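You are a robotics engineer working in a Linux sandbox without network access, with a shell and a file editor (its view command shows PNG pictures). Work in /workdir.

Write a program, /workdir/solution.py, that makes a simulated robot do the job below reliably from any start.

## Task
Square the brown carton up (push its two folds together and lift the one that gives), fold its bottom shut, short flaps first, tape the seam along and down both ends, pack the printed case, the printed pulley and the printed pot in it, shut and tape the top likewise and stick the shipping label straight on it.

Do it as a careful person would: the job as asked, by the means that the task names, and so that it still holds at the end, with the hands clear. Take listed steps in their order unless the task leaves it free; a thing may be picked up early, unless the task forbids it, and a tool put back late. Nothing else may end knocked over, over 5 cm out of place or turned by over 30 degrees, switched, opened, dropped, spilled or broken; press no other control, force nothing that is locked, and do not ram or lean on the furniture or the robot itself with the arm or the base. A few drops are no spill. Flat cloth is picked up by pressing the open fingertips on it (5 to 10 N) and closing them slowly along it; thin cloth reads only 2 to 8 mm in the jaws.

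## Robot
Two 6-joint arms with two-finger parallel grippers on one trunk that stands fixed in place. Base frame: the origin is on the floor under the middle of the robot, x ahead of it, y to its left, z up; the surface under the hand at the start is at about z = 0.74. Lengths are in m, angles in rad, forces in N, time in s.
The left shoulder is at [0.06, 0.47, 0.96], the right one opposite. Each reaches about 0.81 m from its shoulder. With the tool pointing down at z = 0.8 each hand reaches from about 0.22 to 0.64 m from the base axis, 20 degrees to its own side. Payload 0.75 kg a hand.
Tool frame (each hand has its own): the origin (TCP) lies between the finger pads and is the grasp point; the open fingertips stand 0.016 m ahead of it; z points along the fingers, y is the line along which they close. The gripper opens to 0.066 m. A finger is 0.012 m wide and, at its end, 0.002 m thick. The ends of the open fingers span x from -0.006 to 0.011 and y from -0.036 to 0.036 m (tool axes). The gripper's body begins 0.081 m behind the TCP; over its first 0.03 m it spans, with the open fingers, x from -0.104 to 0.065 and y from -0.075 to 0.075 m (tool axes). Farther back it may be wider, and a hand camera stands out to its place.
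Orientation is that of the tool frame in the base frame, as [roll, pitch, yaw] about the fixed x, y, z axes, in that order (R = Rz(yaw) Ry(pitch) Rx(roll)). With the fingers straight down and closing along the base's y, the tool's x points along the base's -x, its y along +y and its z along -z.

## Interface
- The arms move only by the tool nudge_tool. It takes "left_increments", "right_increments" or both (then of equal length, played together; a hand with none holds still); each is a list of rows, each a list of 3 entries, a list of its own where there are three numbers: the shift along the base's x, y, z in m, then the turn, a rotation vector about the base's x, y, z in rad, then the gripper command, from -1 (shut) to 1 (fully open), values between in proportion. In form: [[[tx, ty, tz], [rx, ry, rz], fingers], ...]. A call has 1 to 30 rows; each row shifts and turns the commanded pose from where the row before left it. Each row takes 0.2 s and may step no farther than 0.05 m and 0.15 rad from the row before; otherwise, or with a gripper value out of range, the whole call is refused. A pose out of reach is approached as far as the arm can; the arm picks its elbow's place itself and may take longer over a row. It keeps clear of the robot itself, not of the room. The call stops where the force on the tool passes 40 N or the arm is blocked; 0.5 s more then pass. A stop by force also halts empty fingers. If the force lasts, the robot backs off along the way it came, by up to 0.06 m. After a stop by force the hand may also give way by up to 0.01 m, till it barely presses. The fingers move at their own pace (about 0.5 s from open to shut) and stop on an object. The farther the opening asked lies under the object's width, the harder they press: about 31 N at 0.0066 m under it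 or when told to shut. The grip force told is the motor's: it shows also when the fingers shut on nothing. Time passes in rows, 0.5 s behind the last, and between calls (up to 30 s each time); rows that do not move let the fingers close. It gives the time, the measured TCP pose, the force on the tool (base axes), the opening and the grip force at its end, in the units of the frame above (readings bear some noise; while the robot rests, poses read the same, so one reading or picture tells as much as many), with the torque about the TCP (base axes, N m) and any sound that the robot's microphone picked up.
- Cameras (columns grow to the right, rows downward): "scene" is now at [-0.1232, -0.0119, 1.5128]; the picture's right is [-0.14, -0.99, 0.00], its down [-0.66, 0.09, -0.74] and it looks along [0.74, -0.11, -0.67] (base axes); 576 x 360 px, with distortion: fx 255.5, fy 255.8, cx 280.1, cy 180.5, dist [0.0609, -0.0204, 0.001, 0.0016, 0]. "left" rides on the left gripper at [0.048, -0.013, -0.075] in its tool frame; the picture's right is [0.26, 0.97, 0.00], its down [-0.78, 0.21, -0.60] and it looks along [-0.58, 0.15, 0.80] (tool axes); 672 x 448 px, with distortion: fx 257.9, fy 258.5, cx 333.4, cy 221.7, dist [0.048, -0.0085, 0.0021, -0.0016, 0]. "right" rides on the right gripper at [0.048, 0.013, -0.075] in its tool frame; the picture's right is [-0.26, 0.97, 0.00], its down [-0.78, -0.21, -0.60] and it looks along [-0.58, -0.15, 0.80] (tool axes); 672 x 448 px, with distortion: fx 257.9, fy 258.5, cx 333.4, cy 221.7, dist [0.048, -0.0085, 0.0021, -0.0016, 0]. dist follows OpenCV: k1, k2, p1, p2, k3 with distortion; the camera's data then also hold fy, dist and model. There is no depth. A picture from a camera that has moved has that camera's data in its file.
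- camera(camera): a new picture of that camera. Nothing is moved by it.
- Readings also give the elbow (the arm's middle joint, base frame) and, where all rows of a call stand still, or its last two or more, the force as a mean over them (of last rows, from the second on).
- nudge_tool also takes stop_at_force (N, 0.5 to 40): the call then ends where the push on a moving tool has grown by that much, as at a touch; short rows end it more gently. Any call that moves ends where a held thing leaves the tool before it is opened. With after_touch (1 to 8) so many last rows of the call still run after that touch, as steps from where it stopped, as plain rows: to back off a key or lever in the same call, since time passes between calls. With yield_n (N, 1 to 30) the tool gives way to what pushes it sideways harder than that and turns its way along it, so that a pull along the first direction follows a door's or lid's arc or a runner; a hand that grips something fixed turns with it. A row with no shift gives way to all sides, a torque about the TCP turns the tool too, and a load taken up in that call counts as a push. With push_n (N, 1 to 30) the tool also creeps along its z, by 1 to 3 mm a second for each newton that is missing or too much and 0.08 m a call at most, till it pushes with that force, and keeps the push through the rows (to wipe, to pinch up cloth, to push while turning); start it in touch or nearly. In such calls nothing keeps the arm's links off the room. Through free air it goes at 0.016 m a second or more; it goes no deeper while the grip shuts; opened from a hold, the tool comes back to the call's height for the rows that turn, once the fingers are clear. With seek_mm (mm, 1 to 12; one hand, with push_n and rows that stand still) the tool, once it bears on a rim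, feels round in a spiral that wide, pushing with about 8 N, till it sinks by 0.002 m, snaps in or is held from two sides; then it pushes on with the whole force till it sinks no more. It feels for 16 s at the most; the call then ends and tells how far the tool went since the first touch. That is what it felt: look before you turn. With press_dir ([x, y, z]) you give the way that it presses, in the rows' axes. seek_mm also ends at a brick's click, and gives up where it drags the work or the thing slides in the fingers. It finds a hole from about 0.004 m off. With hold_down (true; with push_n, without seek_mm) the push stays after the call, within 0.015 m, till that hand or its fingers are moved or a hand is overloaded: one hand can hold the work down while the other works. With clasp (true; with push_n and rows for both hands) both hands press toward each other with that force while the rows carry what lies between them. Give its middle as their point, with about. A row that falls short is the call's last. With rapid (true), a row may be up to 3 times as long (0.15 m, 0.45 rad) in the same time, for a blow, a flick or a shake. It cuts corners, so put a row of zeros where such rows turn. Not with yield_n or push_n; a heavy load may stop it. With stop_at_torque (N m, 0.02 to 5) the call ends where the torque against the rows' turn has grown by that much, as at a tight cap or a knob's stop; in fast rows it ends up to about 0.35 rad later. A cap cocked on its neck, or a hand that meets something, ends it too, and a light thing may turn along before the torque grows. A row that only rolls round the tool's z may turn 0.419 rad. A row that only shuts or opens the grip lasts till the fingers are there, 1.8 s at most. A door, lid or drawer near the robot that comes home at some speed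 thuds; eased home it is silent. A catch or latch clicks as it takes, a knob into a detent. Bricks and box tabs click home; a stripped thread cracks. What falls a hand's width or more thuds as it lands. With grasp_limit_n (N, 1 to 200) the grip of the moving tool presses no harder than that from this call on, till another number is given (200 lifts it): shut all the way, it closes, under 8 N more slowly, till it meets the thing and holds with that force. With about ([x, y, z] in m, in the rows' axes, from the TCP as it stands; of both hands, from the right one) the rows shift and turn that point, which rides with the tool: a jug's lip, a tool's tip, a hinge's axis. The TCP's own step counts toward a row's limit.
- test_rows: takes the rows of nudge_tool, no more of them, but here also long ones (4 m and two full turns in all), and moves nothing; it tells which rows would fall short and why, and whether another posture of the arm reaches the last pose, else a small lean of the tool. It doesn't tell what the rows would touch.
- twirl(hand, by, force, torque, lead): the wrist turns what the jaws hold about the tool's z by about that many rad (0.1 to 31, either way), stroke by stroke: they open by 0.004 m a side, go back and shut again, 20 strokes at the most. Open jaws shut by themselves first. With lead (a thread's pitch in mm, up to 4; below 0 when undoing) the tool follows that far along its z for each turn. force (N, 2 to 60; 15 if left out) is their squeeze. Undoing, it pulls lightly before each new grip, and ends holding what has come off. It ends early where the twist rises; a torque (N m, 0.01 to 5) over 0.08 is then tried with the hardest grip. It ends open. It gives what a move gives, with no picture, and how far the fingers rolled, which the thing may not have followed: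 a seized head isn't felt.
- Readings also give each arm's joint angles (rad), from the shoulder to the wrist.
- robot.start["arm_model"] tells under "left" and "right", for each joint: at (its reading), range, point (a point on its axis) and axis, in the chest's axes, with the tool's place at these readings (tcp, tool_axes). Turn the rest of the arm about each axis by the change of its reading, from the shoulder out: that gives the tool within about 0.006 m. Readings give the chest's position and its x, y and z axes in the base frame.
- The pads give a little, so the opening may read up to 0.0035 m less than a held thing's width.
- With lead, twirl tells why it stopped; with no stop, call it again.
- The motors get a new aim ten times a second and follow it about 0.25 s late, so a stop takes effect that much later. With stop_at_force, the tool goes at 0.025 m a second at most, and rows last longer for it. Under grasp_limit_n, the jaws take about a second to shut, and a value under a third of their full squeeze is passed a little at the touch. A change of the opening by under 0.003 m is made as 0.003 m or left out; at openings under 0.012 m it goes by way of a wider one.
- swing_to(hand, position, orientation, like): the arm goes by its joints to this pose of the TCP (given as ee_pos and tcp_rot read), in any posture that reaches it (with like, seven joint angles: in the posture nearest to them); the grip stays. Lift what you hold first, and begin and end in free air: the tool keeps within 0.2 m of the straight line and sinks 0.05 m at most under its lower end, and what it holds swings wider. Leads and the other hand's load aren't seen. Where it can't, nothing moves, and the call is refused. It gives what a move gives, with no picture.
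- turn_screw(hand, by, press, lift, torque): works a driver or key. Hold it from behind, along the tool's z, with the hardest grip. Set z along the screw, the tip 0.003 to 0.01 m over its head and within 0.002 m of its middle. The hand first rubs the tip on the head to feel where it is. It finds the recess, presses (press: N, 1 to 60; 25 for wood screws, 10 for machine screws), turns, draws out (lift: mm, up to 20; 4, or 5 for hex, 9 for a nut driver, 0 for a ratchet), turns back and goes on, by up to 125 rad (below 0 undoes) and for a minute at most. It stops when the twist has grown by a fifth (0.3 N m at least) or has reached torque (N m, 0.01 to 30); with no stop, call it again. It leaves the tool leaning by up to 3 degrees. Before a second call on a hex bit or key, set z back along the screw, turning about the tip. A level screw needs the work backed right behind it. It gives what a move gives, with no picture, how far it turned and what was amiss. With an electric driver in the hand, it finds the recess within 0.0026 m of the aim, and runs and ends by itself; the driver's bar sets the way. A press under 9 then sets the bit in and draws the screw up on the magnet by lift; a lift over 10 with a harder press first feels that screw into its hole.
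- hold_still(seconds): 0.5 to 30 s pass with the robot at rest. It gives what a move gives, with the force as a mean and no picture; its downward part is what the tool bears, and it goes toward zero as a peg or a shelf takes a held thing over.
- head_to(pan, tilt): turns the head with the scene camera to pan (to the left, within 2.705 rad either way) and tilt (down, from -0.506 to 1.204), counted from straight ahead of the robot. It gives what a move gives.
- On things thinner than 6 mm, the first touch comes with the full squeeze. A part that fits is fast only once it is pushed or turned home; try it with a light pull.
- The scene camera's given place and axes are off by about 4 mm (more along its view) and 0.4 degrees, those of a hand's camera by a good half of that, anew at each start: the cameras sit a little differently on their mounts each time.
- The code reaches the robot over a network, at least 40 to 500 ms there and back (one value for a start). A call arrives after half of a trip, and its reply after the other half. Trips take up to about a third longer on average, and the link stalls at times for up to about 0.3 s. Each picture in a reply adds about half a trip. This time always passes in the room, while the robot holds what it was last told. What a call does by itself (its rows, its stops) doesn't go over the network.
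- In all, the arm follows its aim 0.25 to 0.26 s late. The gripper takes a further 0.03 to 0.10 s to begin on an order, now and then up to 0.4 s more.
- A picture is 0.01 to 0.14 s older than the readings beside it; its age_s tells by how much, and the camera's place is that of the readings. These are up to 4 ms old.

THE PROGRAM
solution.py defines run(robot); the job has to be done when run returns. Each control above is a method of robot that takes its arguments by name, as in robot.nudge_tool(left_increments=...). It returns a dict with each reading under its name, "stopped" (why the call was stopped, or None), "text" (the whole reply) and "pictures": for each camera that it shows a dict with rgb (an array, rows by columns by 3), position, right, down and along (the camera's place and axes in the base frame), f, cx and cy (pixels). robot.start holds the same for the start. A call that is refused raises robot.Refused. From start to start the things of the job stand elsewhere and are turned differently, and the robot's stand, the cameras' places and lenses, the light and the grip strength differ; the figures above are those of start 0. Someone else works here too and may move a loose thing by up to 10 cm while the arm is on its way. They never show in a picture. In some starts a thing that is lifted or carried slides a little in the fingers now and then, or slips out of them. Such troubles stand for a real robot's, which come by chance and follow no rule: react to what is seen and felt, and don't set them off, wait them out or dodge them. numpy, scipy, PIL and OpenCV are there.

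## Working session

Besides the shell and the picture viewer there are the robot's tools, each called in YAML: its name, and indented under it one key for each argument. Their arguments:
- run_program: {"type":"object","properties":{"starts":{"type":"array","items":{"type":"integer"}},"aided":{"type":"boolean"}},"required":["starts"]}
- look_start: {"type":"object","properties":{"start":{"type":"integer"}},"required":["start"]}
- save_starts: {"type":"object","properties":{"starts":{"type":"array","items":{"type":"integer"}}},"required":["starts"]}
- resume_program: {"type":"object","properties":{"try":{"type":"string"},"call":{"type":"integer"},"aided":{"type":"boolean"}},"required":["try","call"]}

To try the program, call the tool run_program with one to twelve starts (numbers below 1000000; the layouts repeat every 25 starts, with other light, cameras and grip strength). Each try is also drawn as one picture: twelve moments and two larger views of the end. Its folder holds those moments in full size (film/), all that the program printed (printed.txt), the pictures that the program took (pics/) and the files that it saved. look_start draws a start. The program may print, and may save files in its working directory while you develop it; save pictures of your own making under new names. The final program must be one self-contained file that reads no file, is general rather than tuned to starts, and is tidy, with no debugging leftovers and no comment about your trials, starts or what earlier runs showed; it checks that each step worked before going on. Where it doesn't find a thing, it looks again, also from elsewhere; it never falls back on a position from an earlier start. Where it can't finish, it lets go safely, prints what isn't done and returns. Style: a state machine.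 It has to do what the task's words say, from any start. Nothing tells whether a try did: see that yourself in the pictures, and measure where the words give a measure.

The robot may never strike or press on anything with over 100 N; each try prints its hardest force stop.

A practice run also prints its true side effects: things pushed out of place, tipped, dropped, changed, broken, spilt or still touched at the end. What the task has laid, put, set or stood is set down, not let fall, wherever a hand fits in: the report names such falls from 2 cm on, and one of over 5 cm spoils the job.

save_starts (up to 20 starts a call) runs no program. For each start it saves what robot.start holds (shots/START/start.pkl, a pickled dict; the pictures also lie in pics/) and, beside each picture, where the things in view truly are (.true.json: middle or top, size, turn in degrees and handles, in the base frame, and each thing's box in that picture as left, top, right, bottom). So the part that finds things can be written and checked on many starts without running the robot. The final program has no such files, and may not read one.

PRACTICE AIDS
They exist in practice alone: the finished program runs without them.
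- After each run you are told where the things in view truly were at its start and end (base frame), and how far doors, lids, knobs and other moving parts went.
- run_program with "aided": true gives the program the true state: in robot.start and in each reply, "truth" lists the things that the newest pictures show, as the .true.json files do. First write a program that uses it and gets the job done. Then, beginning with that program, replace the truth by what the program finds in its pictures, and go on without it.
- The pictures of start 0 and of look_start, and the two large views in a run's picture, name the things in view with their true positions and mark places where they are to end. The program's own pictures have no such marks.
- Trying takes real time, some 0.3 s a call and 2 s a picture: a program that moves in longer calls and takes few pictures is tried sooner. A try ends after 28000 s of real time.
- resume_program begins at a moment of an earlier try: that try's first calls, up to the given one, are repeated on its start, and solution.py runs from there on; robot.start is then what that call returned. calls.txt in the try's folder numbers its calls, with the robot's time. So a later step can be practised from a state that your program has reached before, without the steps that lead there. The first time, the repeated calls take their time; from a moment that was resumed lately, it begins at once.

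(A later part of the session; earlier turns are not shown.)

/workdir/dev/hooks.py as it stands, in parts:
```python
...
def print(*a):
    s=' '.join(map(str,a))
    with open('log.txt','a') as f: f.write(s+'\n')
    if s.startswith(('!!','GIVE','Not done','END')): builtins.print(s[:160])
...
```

run_program:
  starts: [205,215,224,203,210,218,219,214]

```text
start 205: the program ran to its end; ended at 1577 s after 857 calls; force stops 17, the hardest at 40 N; side effects: none; picture: runs/146_start205/film.png
truly, at the start (base frame, m): brown carton middle [0.377, 0.071, 0.742], turned -113.0 degrees; printed case middle [0.564, 0.456, 0.763], turned 137.0 degrees; brown carton inside top [0.335, 0.088, 0.818], turned -113.0 degrees; printed pulley middle [0.493, 0.394, 0.764], turned 131.0 degrees; printed pot middle [0.422, 0.331, 0.769], turned 131.0 degrees; shipping label middle [0.565, -0.132, 0.815], turned -97.0 degrees; brown carton back wall middle [0.318, -0.067, 0.751], turned to 178.0 degrees (shut 90.0, open 0.0); brown carton back top flap middle [0.4, -0.102, 0.751], turned to 0.0 degrees (shut 90.0, open 0.0); brown carton back bottom flap middle [0.237, -0.033, 0.751], turned to 0.0 degrees (shut 90.0, open 0.0); brown carton left wall middle [0.39, 0.103, 0.748], turned to 2.0 degrees (shut 90.0, open 0.0); brown carton front top flap middle [0.458, 0.036, 0.742], turned to 0.0 degrees (shut 90.0, open 0.0); brown carton left top flap middle [0.469, 0.07, 0.748], turned to 0.0 degrees (shut 90.0, open 0.0); brown carton front bottom flap middle [0.295, 0.105, 0.742], turned to 0.0 degrees (shut 90.0, open 0.0); brown carton left bottom flap middle [0.312, 0.136, 0.748], turned to 0.0 degrees (shut 90.0, open 0.0); parts board middle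 [0.493, 0.394, 0.744], turned 131.0 degrees; label feeder middle [0.591, -0.136, 0.777], turned -97.0 degrees
truly, at the end (base frame, m): brown carton middle [0.396, -0.038, 0.792], turned 155.0 degrees; shipping label middle [0.396, 0.012, 0.845], turned -113.0 degrees; red tape gun middle [0.457, -0.34, 0.769], turned 31.0 degrees
truly, parts that move: brown carton back wall turns from 90 (shut) to 0 (open) degrees: 178 at the start, 45 to 178 on the way, 91.8 at the end; brown carton back top flap turns from 90 (shut) to 0 (open) degrees: 0 at the start, -0.9 to 90.5 on the way, 90.3 at the end; brown carton back bottom flap turns from 90 (shut) to 0 (open) degrees: 0 at the start, -5.3 to 90.5 on the way, 90.1 at the end; brown carton left wall turns from 90 (shut) to 0 (open) degrees: 2 at the start, 2 to 135 on the way, 88.2 at the end; brown carton front top flap turns from 90 (shut) to 0 (open) degrees: 0 at the start, -1.9 to 90.5 on the way, 90 at the end; brown carton left top flap turns from 90 (shut) to 0 (open) degrees: 0 at the start, 0 to 172 on the way, 94.2 at the end; brown carton front bottom flap turns from 90 (shut) to 0 (open) degrees: 0 at the start, -5.3 to 90.5 on the way, 90.1 at the end; brown carton left bottom flap turns from 90 (shut) to 0 (open) degrees: 0 at the start, 0 to 172 on the way, 89.8 at the end
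tape_second_half: an arm was stopped: stopped in row 10 (right hand): the force on the tool passed its limit at 40 N (the readings are from after the stop); the commanded pose is now the measured one
tape_second_half: an arm was stopped: stopped in row 8 (right hand): the force on the tool passed its limit at 40 N (the readings are from after the stop); the commanded pose is now the measured one
recover: an arm was stopped: stopped in row 6 (right hand): the force on the tool passed its limit at 40 N (the readings are from after the stop); the commanded pose is now the measured one
put_gun: an arm was stopped: stopped in row 4 (right hand): the force on the tool passed its limit at 40 N (the readings are from after the stop); the commanded pose is now the measured one

start 215: the program ran to its end; ended at 1000 s after 589 calls; force stops 0; side effects: none; picture: runs/146_start215/film.png
truly, at the start (base frame, m): brown carton middle [0.497, -0.026, 0.742], turned -89.0 degrees; printed case middle [0.69, 0.215, 0.763], turned 67.0 degrees; brown carton inside top [0.453, -0.026, 0.818], turned -89.0 degrees; printed pulley middle [0.607, 0.261, 0.764], turned 61.0 degrees; printed pot middle [0.524, 0.307, 0.769], turned 61.0 degrees; shipping label middle [0.704, -0.215, 0.815], turned -90.0 degrees; brown carton front bottom flap middle [0.408, -0.026, 0.742], turned to 0.0 degrees (shut 90.0, open 0.0); brown carton back bottom flap middle [0.41, -0.176, 0.751], turned to 0.0 degrees (shut 90.0, open 0.0); brown carton left bottom flap middle [0.412, 0.009, 0.748], turned to 0.0 degrees (shut 90.0, open 0.0); brown carton left wall middle [0.497, 0.01, 0.748], turned to 2.0 degrees (shut 90.0, open 0.0); brown carton back wall middle [0.499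, -0.175, 0.751], turned to 178.0 degrees (shut 90.0, open 0.0); brown carton left top flap middle [0.582, 0.01, 0.748], turned to 0.0 degrees (shut 90.0, open 0.0); brown carton front top flap middle [0.586, -0.025, 0.742], turned to 0.0 degrees (shut 90.0, open 0.0); brown carton back top flap middle [0.588, -0.174, 0.751], turned to 0.0 degrees (shut 90.0, open 0.0)
truly, at the end (base frame, m): brown carton middle [0.406, -0.122, 0.792], turned 148.0 degrees; shipping label middle [0.418, -0.068, 0.845], turned -123.0 degrees
truly, parts that move: brown carton front bottom flap turns from 90 (shut) to 0 (open) degrees: 0 at the start, -2.4 to 90.7 on the way, 90 at the end; brown carton back bottom flap turns from 90 (shut) to 0 (open) degrees: 0 at the start, -7 to 90.6 on the way, 90.1 at the end; brown carton left bottom flap turns from 90 (shut) to 0 (open) degrees: 0 at the start, 0 to 172 on the way, 89.8 at the end; brown carton left wall turns from 90 (shut) to 0 (open) degrees: 2 at the start, 2 to 135 on the way, 87.7 at the end; brown carton back wall turns from 90 (shut) to 0 (open) degrees: 178 at the start, 45 to 178 on the way, 92.3 at the end; brown carton left top flap turns from 90 (shut) to 0 (open) degrees: 0 at the start, 0 to 172 on the way, 93.2 at the end; brown carton front top flap turns from 90 (shut) to 0 (open) degrees: 0 at the start, -1.7 to 90.5 on the way, 90.4 at the end; brown carton back top flap turns from 90 (shut) to 0 (open) degrees: 0 at the start, -1.3 to 90.7 on the way, 90.4 at the end
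fold_short: a short flap has not gone down

start 224: the program ran to its end; ended at 901 s after 562 calls; force stops 1, the hardest at 40 N; side effects: none; picture: runs/146_start224/film.png
truly, at the start (base frame, m): printed case middle [0.569, 0.336, 0.763], turned 153.0 degrees; brown carton inside top [0.457, -0.09, 0.818], turned -107.0 degrees; printed pulley middle [0.518, 0.256, 0.764], turned 147.0 degrees; printed pot middle [0.467, 0.176, 0.769], turned 147.0 degrees; shipping label middle [0.655, -0.334, 0.815], turned -85.0 degrees; brown carton back bottom flap middle [0.371, -0.22, 0.751], turned to 0.0 degrees (shut 90.0, open 0.0); brown carton front bottom flap middle [0.414, -0.077, 0.742], turned to 0.0 degrees (shut 90.0, open 0.0); brown carton left bottom flap middle [0.428, -0.044, 0.748], turned to 0.0 degrees (shut 90.0, open 0.0); brown carton back wall middle [0.456, -0.246, 0.751], turned to 178.0 degrees (shut 90.0, open 0.0); brown carton left wall middle [0.509, -0.069, 0.748], turned to 2.0 degrees (shut 90.0, open 0.0); parts board middle [0.518, 0.256, 0.744], turned 147.0 degrees; brown carton back top flap middle [0.541, -0.272, 0.751], turned to 0.0 degrees (shut 90.0, open 0.0); brown carton front top flap middle [0.584, -0.128, 0.742], turned to 0.0 degrees (shut 90.0, open 0.0); brown carton left top flap middle [0.591, -0.093, 0.748], turned to 0.0 degrees (shut 90.0, open 0.0)
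truly, at the end (base frame, m): brown carton middle [0.397, -0.136, 0.792], turned 150.0 degrees; shipping label middle [0.407, -0.088, 0.845], turned -120.0 degrees
truly, parts that move: brown carton back bottom flap turns from 90 (shut) to 0 (open) degrees: 0 at the start, -6.7 to 90.6 on the way, 90.1 at the end; brown carton front bottom flap turns from 90 (shut) to 0 (open) degrees: 0 at the start, -1.5 to 90.7 on the way, 90.2 at the end; brown carton left bottom flap turns from 90 (shut) to 0 (open) degrees: 0 at the start, 0 to 172 on the way, 89.9 at the end; brown carton back wall turns from 90 (shut) to 0 (open) degrees: 178 at the start, 45 to 178 on the way, 91.6 at the end; brown carton left wall turns from 90 (shut) to 0 (open) degrees: 2 at the start, 2 to 135 on the way, 88.4 at the end; brown carton back top flap turns from 90 (shut) to 0 (open) degrees: 0 at the start, -0.8 to 90.5 on the way, 90.3 at the end; brown carton front top flap turns from 90 (shut) to 0 (open) degrees: 0 at the start, -1.5 to 90.4 on the way, 90.4 at the end; brown carton left top flap turns from 90 (shut) to 0 (open) degrees: 0 at the start, 0 to 172 on the way, 91.1 at the end

start 203: the program ran to its end; ended at 956 s after 507 calls; force stops 0; side effects: none; picture: runs/146_start203/film.png
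truly, at the start (base frame, m): brown carton middle [0.469, 0.002, 0.742], turned -108.0 degrees; printed case middle [0.505, 0.244, 0.763], turned 46.0 degrees; brown carton inside top [0.426, 0.015, 0.818], turned -108.0 degrees; printed pulley middle [0.444, 0.317, 0.764], turned 40.0 degrees; printed pot middle [0.383, 0.389, 0.769], turned 40.0 degrees; shipping label middle [0.625, -0.279, 0.815], turned -83.0 degrees; parts board middle [0.444, 0.317, 0.744], turned 40.0 degrees; brown carton back bottom flap middle [0.338, -0.114, 0.751], turned to 0.0 degrees (shut 90.0, open 0.0); brown carton back wall middle [0.423, -0.141, 0.751], turned to 178.0 degrees (shut 90.0, open 0.0); brown carton front bottom flap middle [0.384, 0.029, 0.742], turned to 0.0 degrees (shut 90.0, open 0.0); brown carton left bottom flap middle [0.398, 0.061, 0.748], turned to 0.0 degrees (shut 90.0, open 0.0); brown carton back top flap middle [0.507, -0.168, 0.751], turned to 0.0 degrees (shut 90.0, open 0.0); brown carton left wall middle [0.479, 0.035, 0.748], turned to 2.0 degrees (shut 90.0, open 0.0); brown carton front top flap middle [0.553, -0.026, 0.742], turned to 0.0 degrees (shut 90.0, open 0.0); brown carton left top flap middle [0.56, 0.009, 0.748], turned to 0.0 degrees (shut 90.0, open 0.0); label feeder middle [0.651, -0.276, 0.777], turned -83.0 degrees
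truly, at the end (base frame, m): brown carton middle [0.392, -0.138, 0.792], turned 150.0 degrees; shipping label middle [0.395, -0.091, 0.845], turned -120.0 degrees; red tape gun middle [0.449, -0.473, 0.769], turned 8.0 degrees
truly, parts that move: brown carton back bottom flap turns from 90 (shut) to 0 (open) degrees: 0 at the start, -7.8 to 90.4 on the way, 90 at the end; brown carton back wall turns from 90 (shut) to 0 (open) degrees: 178 at the start, 45 to 178 on the way, 92.6 at the end; brown carton front bottom flap turns from 90 (shut) to 0 (open) degrees: 0 at the start, -1.6 to 90.4 on the way, 90 at the end; brown carton left bottom flap turns from 90 (shut) to 0 (open) degrees: 0 at the start, 0 to 172 on the way, 89.7 at the end; brown carton back top flap turns from 90 (shut) to 0 (open) degrees: 0 at the start, -0.2 to 90.4 on the way, 90.2 at the end; brown carton left wall turns from 90 (shut) to 0 (open) degrees: 2 at the start, 2 to 135 on the way, 87.4 at the end; brown carton front top flap turns from 90 (shut) to 0 (open) degrees: 0 at the start, 0 to 90.4 on the way, 90.3 at the end; brown carton left top flap turns from 90 (shut) to 0 (open) degrees: 0 at the start, 0 to 172 on the way, 93.6 at the end

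start 210: the program ran to its end; ended at 1042 s after 679 calls; force stops 0; side effects: none; picture: runs/146_start210/film.png
truly, at the start (base frame, m): brown carton middle [0.49, -0.045, 0.742], turned -98.0 degrees; printed case middle [0.5, 0.238, 0.763], turned 17.0 degrees; brown carton inside top [0.446, -0.039, 0.818], turned -98.0 degrees; printed pulley middle [0.482, 0.331, 0.764], turned 11.0 degrees; printed pot middle [0.463, 0.424, 0.769], turned 11.0 degrees; shipping label middle [0.656, -0.229, 0.815], turned -115.0 degrees; brown carton back bottom flap middle [0.381, -0.181, 0.751], turned to 0.0 degrees (shut 90.0, open 0.0); brown carton front bottom flap middle [0.402, -0.033, 0.742], turned to 0.0 degrees (shut 90.0, open 0.0); brown carton left bottom flap middle [0.411, 0.002, 0.748], turned to 0.0 degrees (shut 90.0, open 0.0); brown carton back wall middle [0.469, -0.194, 0.751], turned to 178.0 degrees (shut 90.0, open 0.0); brown carton left wall middle [0.495, -0.01, 0.748], turned to 2.0 degrees (shut 90.0, open 0.0); parts board middle [0.482, 0.331, 0.744], turned 11.0 degrees; brown carton back top flap middle [0.557, -0.206, 0.751], turned to 0.0 degrees (shut 90.0, open 0.0); brown carton front top flap middle [0.578, -0.058, 0.742], turned to 0.0 degrees (shut 90.0, open 0.0); brown carton left top flap middle [0.579, -0.022, 0.748], turned to 0.0 degrees (shut 90.0, open 0.0); red tape gun middle [0.47, -0.435, 0.769], turned 6.0 degrees
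truly, at the end (base frame, m): brown carton middle [0.387, -0.063, 0.792], turned 149.0 degrees; shipping label middle [0.393, -0.018, 0.845], turned -121.0 degrees; red tape gun middle [0.476, -0.428, 0.769], turned 12.0 degrees
truly, parts that move: brown carton back bottom flap turns from 90 (shut) to 0 (open) degrees: 0 at the start, -7.9 to 90.5 on the way, 90.1 at the end; brown carton front bottom flap turns from 90 (shut) to 0 (open) degrees: 0 at the start, -2.4 to 90.5 on the way, 90 at the end; brown carton left bottom flap turns from 90 (shut) to 0 (open) degrees: 0 at the start, 0 to 172 on the way, 89.8 at the end; brown carton back wall turns from 90 (shut) to 0 (open) degrees: 178 at the start, 45 to 178 on the way, 92.3 at the end; brown carton left wall turns from 90 (shut) to 0 (open) degrees: 2 at the start, 2 to 135 on the way, 87.7 at the end; brown carton back top flap turns from 90 (shut) to 0 (open) degrees: 0 at the start, 0 to 90.4 on the way, 90.2 at the end; brown carton front top flap turns from 90 (shut) to 0 (open) degrees: 0 at the start, -1 to 90.4 on the way, 89.9 at the end; brown carton left top flap turns from 90 (shut) to 0 (open) degrees: 0 at the start, 0 to 172 on the way, 94.3 at the end

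start 218: the program ran to its end; ended at 871 s after 543 calls; force stops 0; side effects: none; picture: runs/146_start218/film.png
truly, at the start (base frame, m): brown carton middle [0.473, 0.035, 0.742], turned -98.0 degrees; printed case middle [0.451, 0.347, 0.763], turned -51.0 degrees; brown carton inside top [0.429, 0.041, 0.818], turned -98.0 degrees; printed pulley middle [0.53, 0.399, 0.764], turned -57.0 degrees; printed pot middle [0.61, 0.45, 0.769], turned -57.0 degrees; shipping label middle [0.616, -0.19, 0.815], turned -104.0 degrees; brown carton back bottom flap middle [0.363, -0.101, 0.751], turned to 0.0 degrees (shut 90.0, open 0.0); brown carton back wall middle [0.451, -0.114, 0.751], turned to 178.0 degrees (shut 90.0, open 0.0); brown carton front bottom flap middle [0.385, 0.047, 0.742], turned to 0.0 degrees (shut 90.0, open 0.0); brown carton left bottom flap middle [0.394, 0.081, 0.748], turned to 0.0 degrees (shut 90.0, open 0.0); brown carton left wall middle [0.478, 0.069, 0.748], turned to 2.0 degrees (shut 90.0, open 0.0); parts board middle [0.53, 0.399, 0.744], turned -57.0 degrees; brown carton back top flap middle [0.539, -0.126, 0.751], turned to 0.0 degrees (shut 90.0, open 0.0); brown carton front top flap middle [0.561, 0.022, 0.742], turned to 0.0 degrees (shut 90.0, open 0.0); brown carton left top flap middle [0.562, 0.057, 0.748], turned to 0.0 degrees (shut 90.0, open 0.0); label feeder middle [0.642, -0.196, 0.777], turned -104.0 degrees
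truly, at the end (base frame, m): brown carton middle [0.421, -0.076, 0.792], turned 157.0 degrees; shipping label middle [0.427, -0.027, 0.845], turned -116.0 degrees; red tape gun middle [0.474, -0.381, 0.769], turned -11.0 degrees
truly, parts that move: brown carton back bottom flap turns from 90 (shut) to 0 (open) degrees: 0 at the start, -7.7 to 90.6 on the way, 90.1 at the end; brown carton back wall turns from 90 (shut) to 0 (open) degrees: 178 at the start, 45 to 178 on the way, 92 at the end; brown carton front bottom flap turns from 90 (shut) to 0 (open) degrees: 0 at the start, -1.5 to 90.8 on the way, 90 at the end; brown carton left bottom flap turns from 90 (shut) to 0 (open) degrees: 0 at the start, -0.6 to 172 on the way, 89.9 at the end; brown carton left wall turns from 90 (shut) to 0 (open) degrees: 2 at the start, 2 to 135 on the way, 88 at the end; brown carton back top flap turns from 90 (shut) to 0 (open) degrees: 0 at the start, -0.5 to 90.4 on the way, 90.2 at the end; brown carton front top flap turns from 90 (shut) to 0 (open) degrees: 0 at the start, -0.4 to 90.4 on the way, 90.4 at the end; brown carton left top flap turns from 90 (shut) to 0 (open) degrees: 0 at the start, 0 to 172 on the way, 90.9 at the end

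start 219: the program ran to its end; ended at 952 s after 655 calls; force stops 0; side effects: none; picture: runs/146_start219/film.png
truly, at the start (base frame, m): brown carton middle [0.418, 0.105, 0.742], turned -94.0 degrees; printed case middle [0.49, 0.423, 0.763], turned -115.0 degrees; brown carton inside top [0.374, 0.108, 0.818], turned -94.0 degrees; printed pulley middle [0.571, 0.374, 0.764], turned -121.0 degrees; printed pot middle [0.652, 0.325, 0.769], turned -121.0 degrees; shipping label middle [0.667, -0.184, 0.815], turned -108.0 degrees; brown carton back bottom flap middle [0.32, -0.039, 0.751], turned to 0.0 degrees (shut 90.0, open 0.0); parts board middle [0.571, 0.374, 0.744], turned -121.0 degrees; brown carton back wall middle [0.409, -0.045, 0.751], turned to 178.0 degrees (shut 90.0, open 0.0); brown carton front bottom flap middle [0.329, 0.11, 0.742], turned to 0.0 degrees (shut 90.0, open 0.0); brown carton left bottom flap middle [0.335, 0.145, 0.748], turned to 0.0 degrees (shut 90.0, open 0.0); brown carton left wall middle [0.42, 0.14, 0.748], turned to 2.0 degrees (shut 90.0, open 0.0); brown carton back top flap middle [0.498, -0.05, 0.751], turned to 0.0 degrees (shut 90.0, open 0.0); brown carton front top flap middle [0.507, 0.099, 0.742], turned to 0.0 degrees (shut 90.0, open 0.0); brown carton left top flap middle [0.505, 0.135, 0.748], turned to 0.0 degrees (shut 90.0, open 0.0); red tape gun middle [0.441, -0.271, 0.769], turned 3.0 degrees
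truly, at the end (base frame, m): brown carton middle [0.367, -0.053, 0.792], turned 150.0 degrees; shipping label middle [0.374, -0.006, 0.845], turned -120.0 degrees
truly, parts that move: brown carton back bottom flap turns from 90 (shut) to 0 (open) degrees: 0 at the start, -6.1 to 90.5 on the way, 90.1 at the end; brown carton back wall turns from 90 (shut) to 0 (open) degrees: 178 at the start, 45 to 178 on the way, 92.1 at the end; brown carton front bottom flap turns from 90 (shut) to 0 (open) degrees: 0 at the start, -2.2 to 90.7 on the way, 90 at the end; brown carton left bottom flap turns from 90 (shut) to 0 (open) degrees: 0 at the start, 0 to 172 on the way, 89.9 at the end; brown carton left wall turns from 90 (shut) to 0 (open) degrees: 2 at the start, 2 to 135 on the way, 87.9 at the end; brown carton back top flap turns from 90 (shut) to 0 (open) degrees: 0 at the start, -0.5 to 90.4 on the way, 90.2 at the end; brown carton front top flap turns from 90 (shut) to 0 (open) degrees: 0 at the start, -0.7 to 90.5 on the way, 90.2 at the end; brown carton left top flap turns from 90 (shut) to 0 (open) degrees: 0 at the start, 0 to 172 on the way, 92.6 at the end

start 214: the program ran to its end; ended at 1076 s after 677 calls; force stops 1, the hardest at 40 N; side effects: none; picture: runs/146_start214/film.png
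truly, at the start (base frame, m): brown carton middle [0.499, 0.013, 0.742], turned -101.0 degrees; printed case middle [0.545, 0.396, 0.763], turned 150.0 degrees; brown carton inside top [0.455, 0.022, 0.818], turned -101.0 degrees; printed pulley middle [0.489, 0.32, 0.764], turned 144.0 degrees; printed pot middle [0.433, 0.243, 0.769], turned 144.0 degrees; shipping label middle [0.654, -0.265, 0.815], turned -90.0 degrees; parts board middle [0.489, 0.32, 0.744], turned 144.0 degrees; brown carton back bottom flap middle [0.383, -0.117, 0.751], turned to 0.0 degrees (shut 90.0, open 0.0); brown carton back wall middle [0.47, -0.134, 0.751], turned to 178.0 degrees (shut 90.0, open 0.0); brown carton front bottom flap middle [0.412, 0.03, 0.742], turned to 0.0 degrees (shut 90.0, open 0.0); brown carton left bottom flap middle [0.422, 0.064, 0.748], turned to 0.0 degrees (shut 90.0, open 0.0); brown carton left wall middle [0.506, 0.048, 0.748], turned to 2.0 degrees (shut 90.0, open 0.0); brown carton back top flap middle [0.557, -0.151, 0.751], turned to 0.0 degrees (shut 90.0, open 0.0); brown carton front top flap middle [0.586, -0.004, 0.742], turned to 0.0 degrees (shut 90.0, open 0.0); brown carton left top flap middle [0.589, 0.032, 0.748], turned to 0.0 degrees (shut 90.0, open 0.0)
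truly, at the end (base frame, m): brown carton middle [0.388, -0.143, 0.792], turned 148.0 degrees; shipping label middle [0.395, -0.095, 0.846], turned -124.0 degrees; red tape gun middle [0.504, -0.431, 0.769], turned -7.0 degrees
truly, parts that move: brown carton back bottom flap turns from 90 (shut) to 0 (open) degrees: 0 at the start, -6.8 to 91.1 on the way, 90.2 at the end; brown carton back wall turns from 90 (shut) to 0 (open) degrees: 178 at the start, 45 to 178 on the way, 90.5 at the end; brown carton front bottom flap turns from 90 (shut) to 0 (open) degrees: 0 at the start, -2 to 91.3 on the way, 90 at the end; brown carton left bottom flap turns from 90 (shut) to 0 (open) degrees: 0 at the start, 0 to 172 on the way, 90 at the end; brown carton left wall turns from 90 (shut) to 0 (open) degrees: 2 at the start, 2 to 135 on the way, 89.5 at the end; brown carton back top flap turns from 90 (shut) to 0 (open) degrees: 0 at the start, -0.8 to 90.7 on the way, 90.4 at the end; brown carton front top flap turns from 90 (shut) to 0 (open) degrees: 0 at the start, -2.1 to 90.7 on the way, 90.6 at the end; brown carton left top flap turns from 90 (shut) to 0 (open) degrees: 0 at the start, 0 to 172 on the way, 94.7 at the end
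take_label: an arm was stopped: stopped in row 9 (right hand): the force on the tool passed its limit at 40 N (the readings are from after the stop); the commanded pose is now the measured one
```

```bash
cd /workdir; ls runs | tail -12; ls runs/146_start205 runs/146_start205/film | head -50; cmp solution.py dev/final_v1.py && echo same; wc solution.py
```

```text
142_start53
143_start53
144_start49
145_start49
146_start203
146_start205
146_start210
146_start214
146_start215
146_start218
146_start219
146_start224
runs/146_start205:
calls.txt
film
film.png
pics
printed.txt
solution.py

runs/146_start205/film:
00_0s.png
01_150s.png
02_317s.png
03_533s.png
04_683s.png
05_902s.png
06_1084s.png
07_1259s.png
08_1499s.png
09_1538s.png
10_1548s.png
11_1577s.png
same
  2248  13770 111211 solution.py
```

View /workdir/runs/146_start205/film.png

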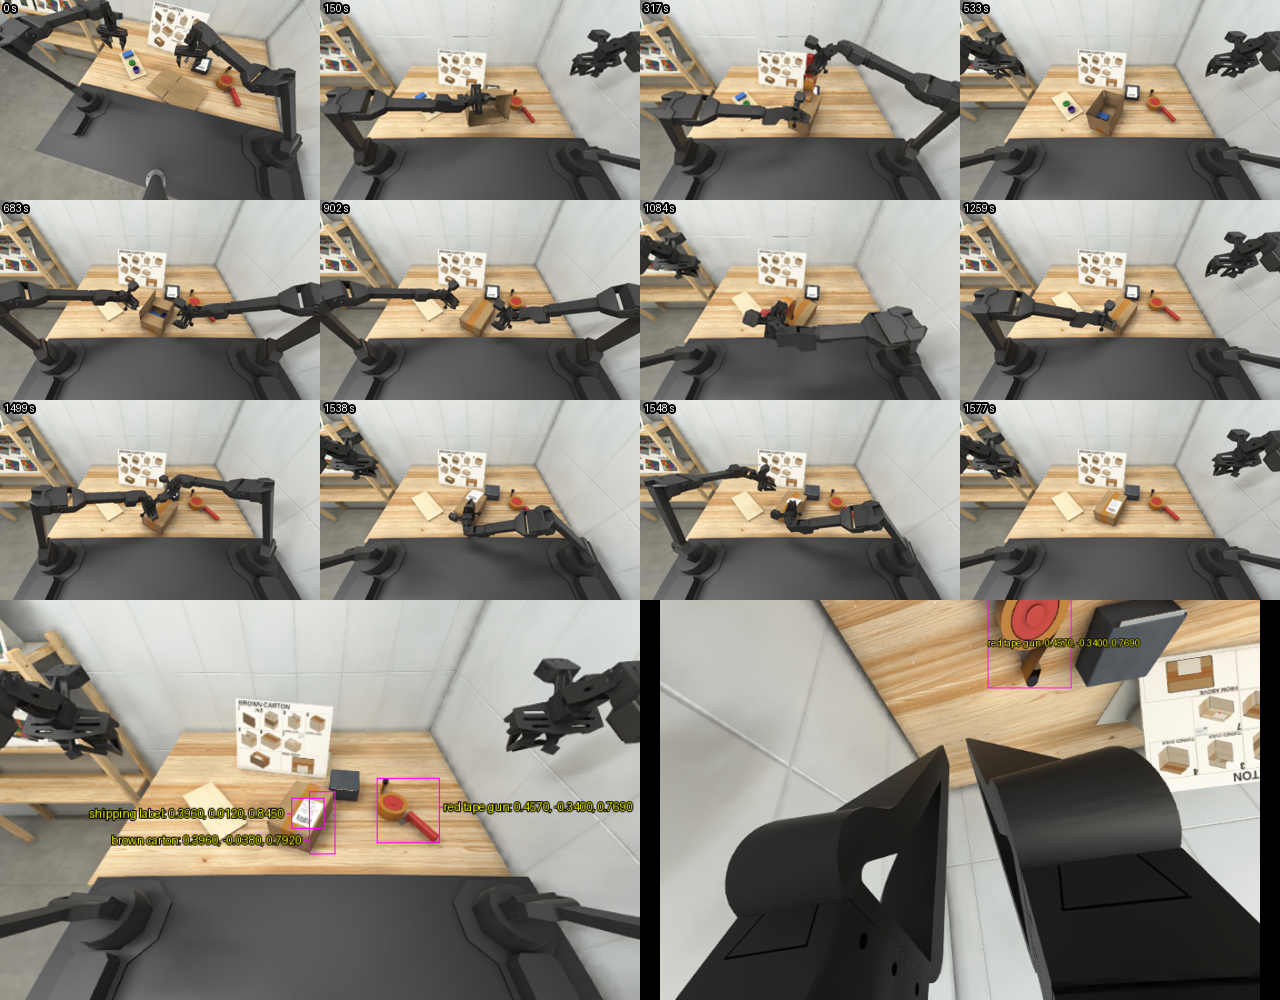

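```bash
cd /workdir; ls runs/146_start205/pics | wc -l; ls runs/146_start205/pics | tail -30 | tr '\n' ' '; echo; cat dev/tapes.sh; cat runs/146_start205/printed.txt | head -40; tail -5 runs/146_start205/calls.txt | cut -c1-200; python3 -c "
from PIL import Image
print(Image.open('runs/146_start205/film/11_1577s.png').size)"
```

```text
264
784_left.json 784_left.png 854_right.json 854_right.png 856_scene.json 856_scene.png 857_scene.json 857_scene.png 864_scene.json 864_scene.png 869_scene.json 869_scene.png 870_scene.json 870_scene.png 872_right.json 872_right.png 878_scene.json 878_scene.png 882_scene.json 882_scene.png 886_scene.json 886_scene.png 889_scene.json 889_scene.png 892_scene.json 892_scene.png 904_scene.json 904_scene.png 905_scene.json 905_scene.png 
for r in "$@"; do grep -h " tape \[" $r/log.txt | sed -E "s/ T:.*//; s/ +/ /g; s/^/${r##*t} /" | head -4; done
tape_second_half: an arm was stopped: stopped in row 10 (right hand): the force on the tool passed its limit at 40 N (the readings are from after the stop); the commanded pose is now the measured one
tape_second_half: an arm was stopped: stopped in row 8 (right hand): the force on the tool passed its limit at 40 N (the readings are from after the stop); the commanded pose is now the measured one
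recover: an arm was stopped: stopped in row 6 (right hand): the force on the tool passed its limit at 40 N (the readings are from after the stop); the commanded pose is now the measured one
put_gun: an arm was stopped: stopped in row 4 (right hand): the force on the tool passed its limit at 40 N (the readings are from after the stop); the commanded pose is now the measured one
853 1569.2 s nudge_tool
854 1571.3 s nudge_tool
855 1575.7 s nudge_tool
856 1576.0 s camera
857 1576.8 s camera
(640, 400)
```

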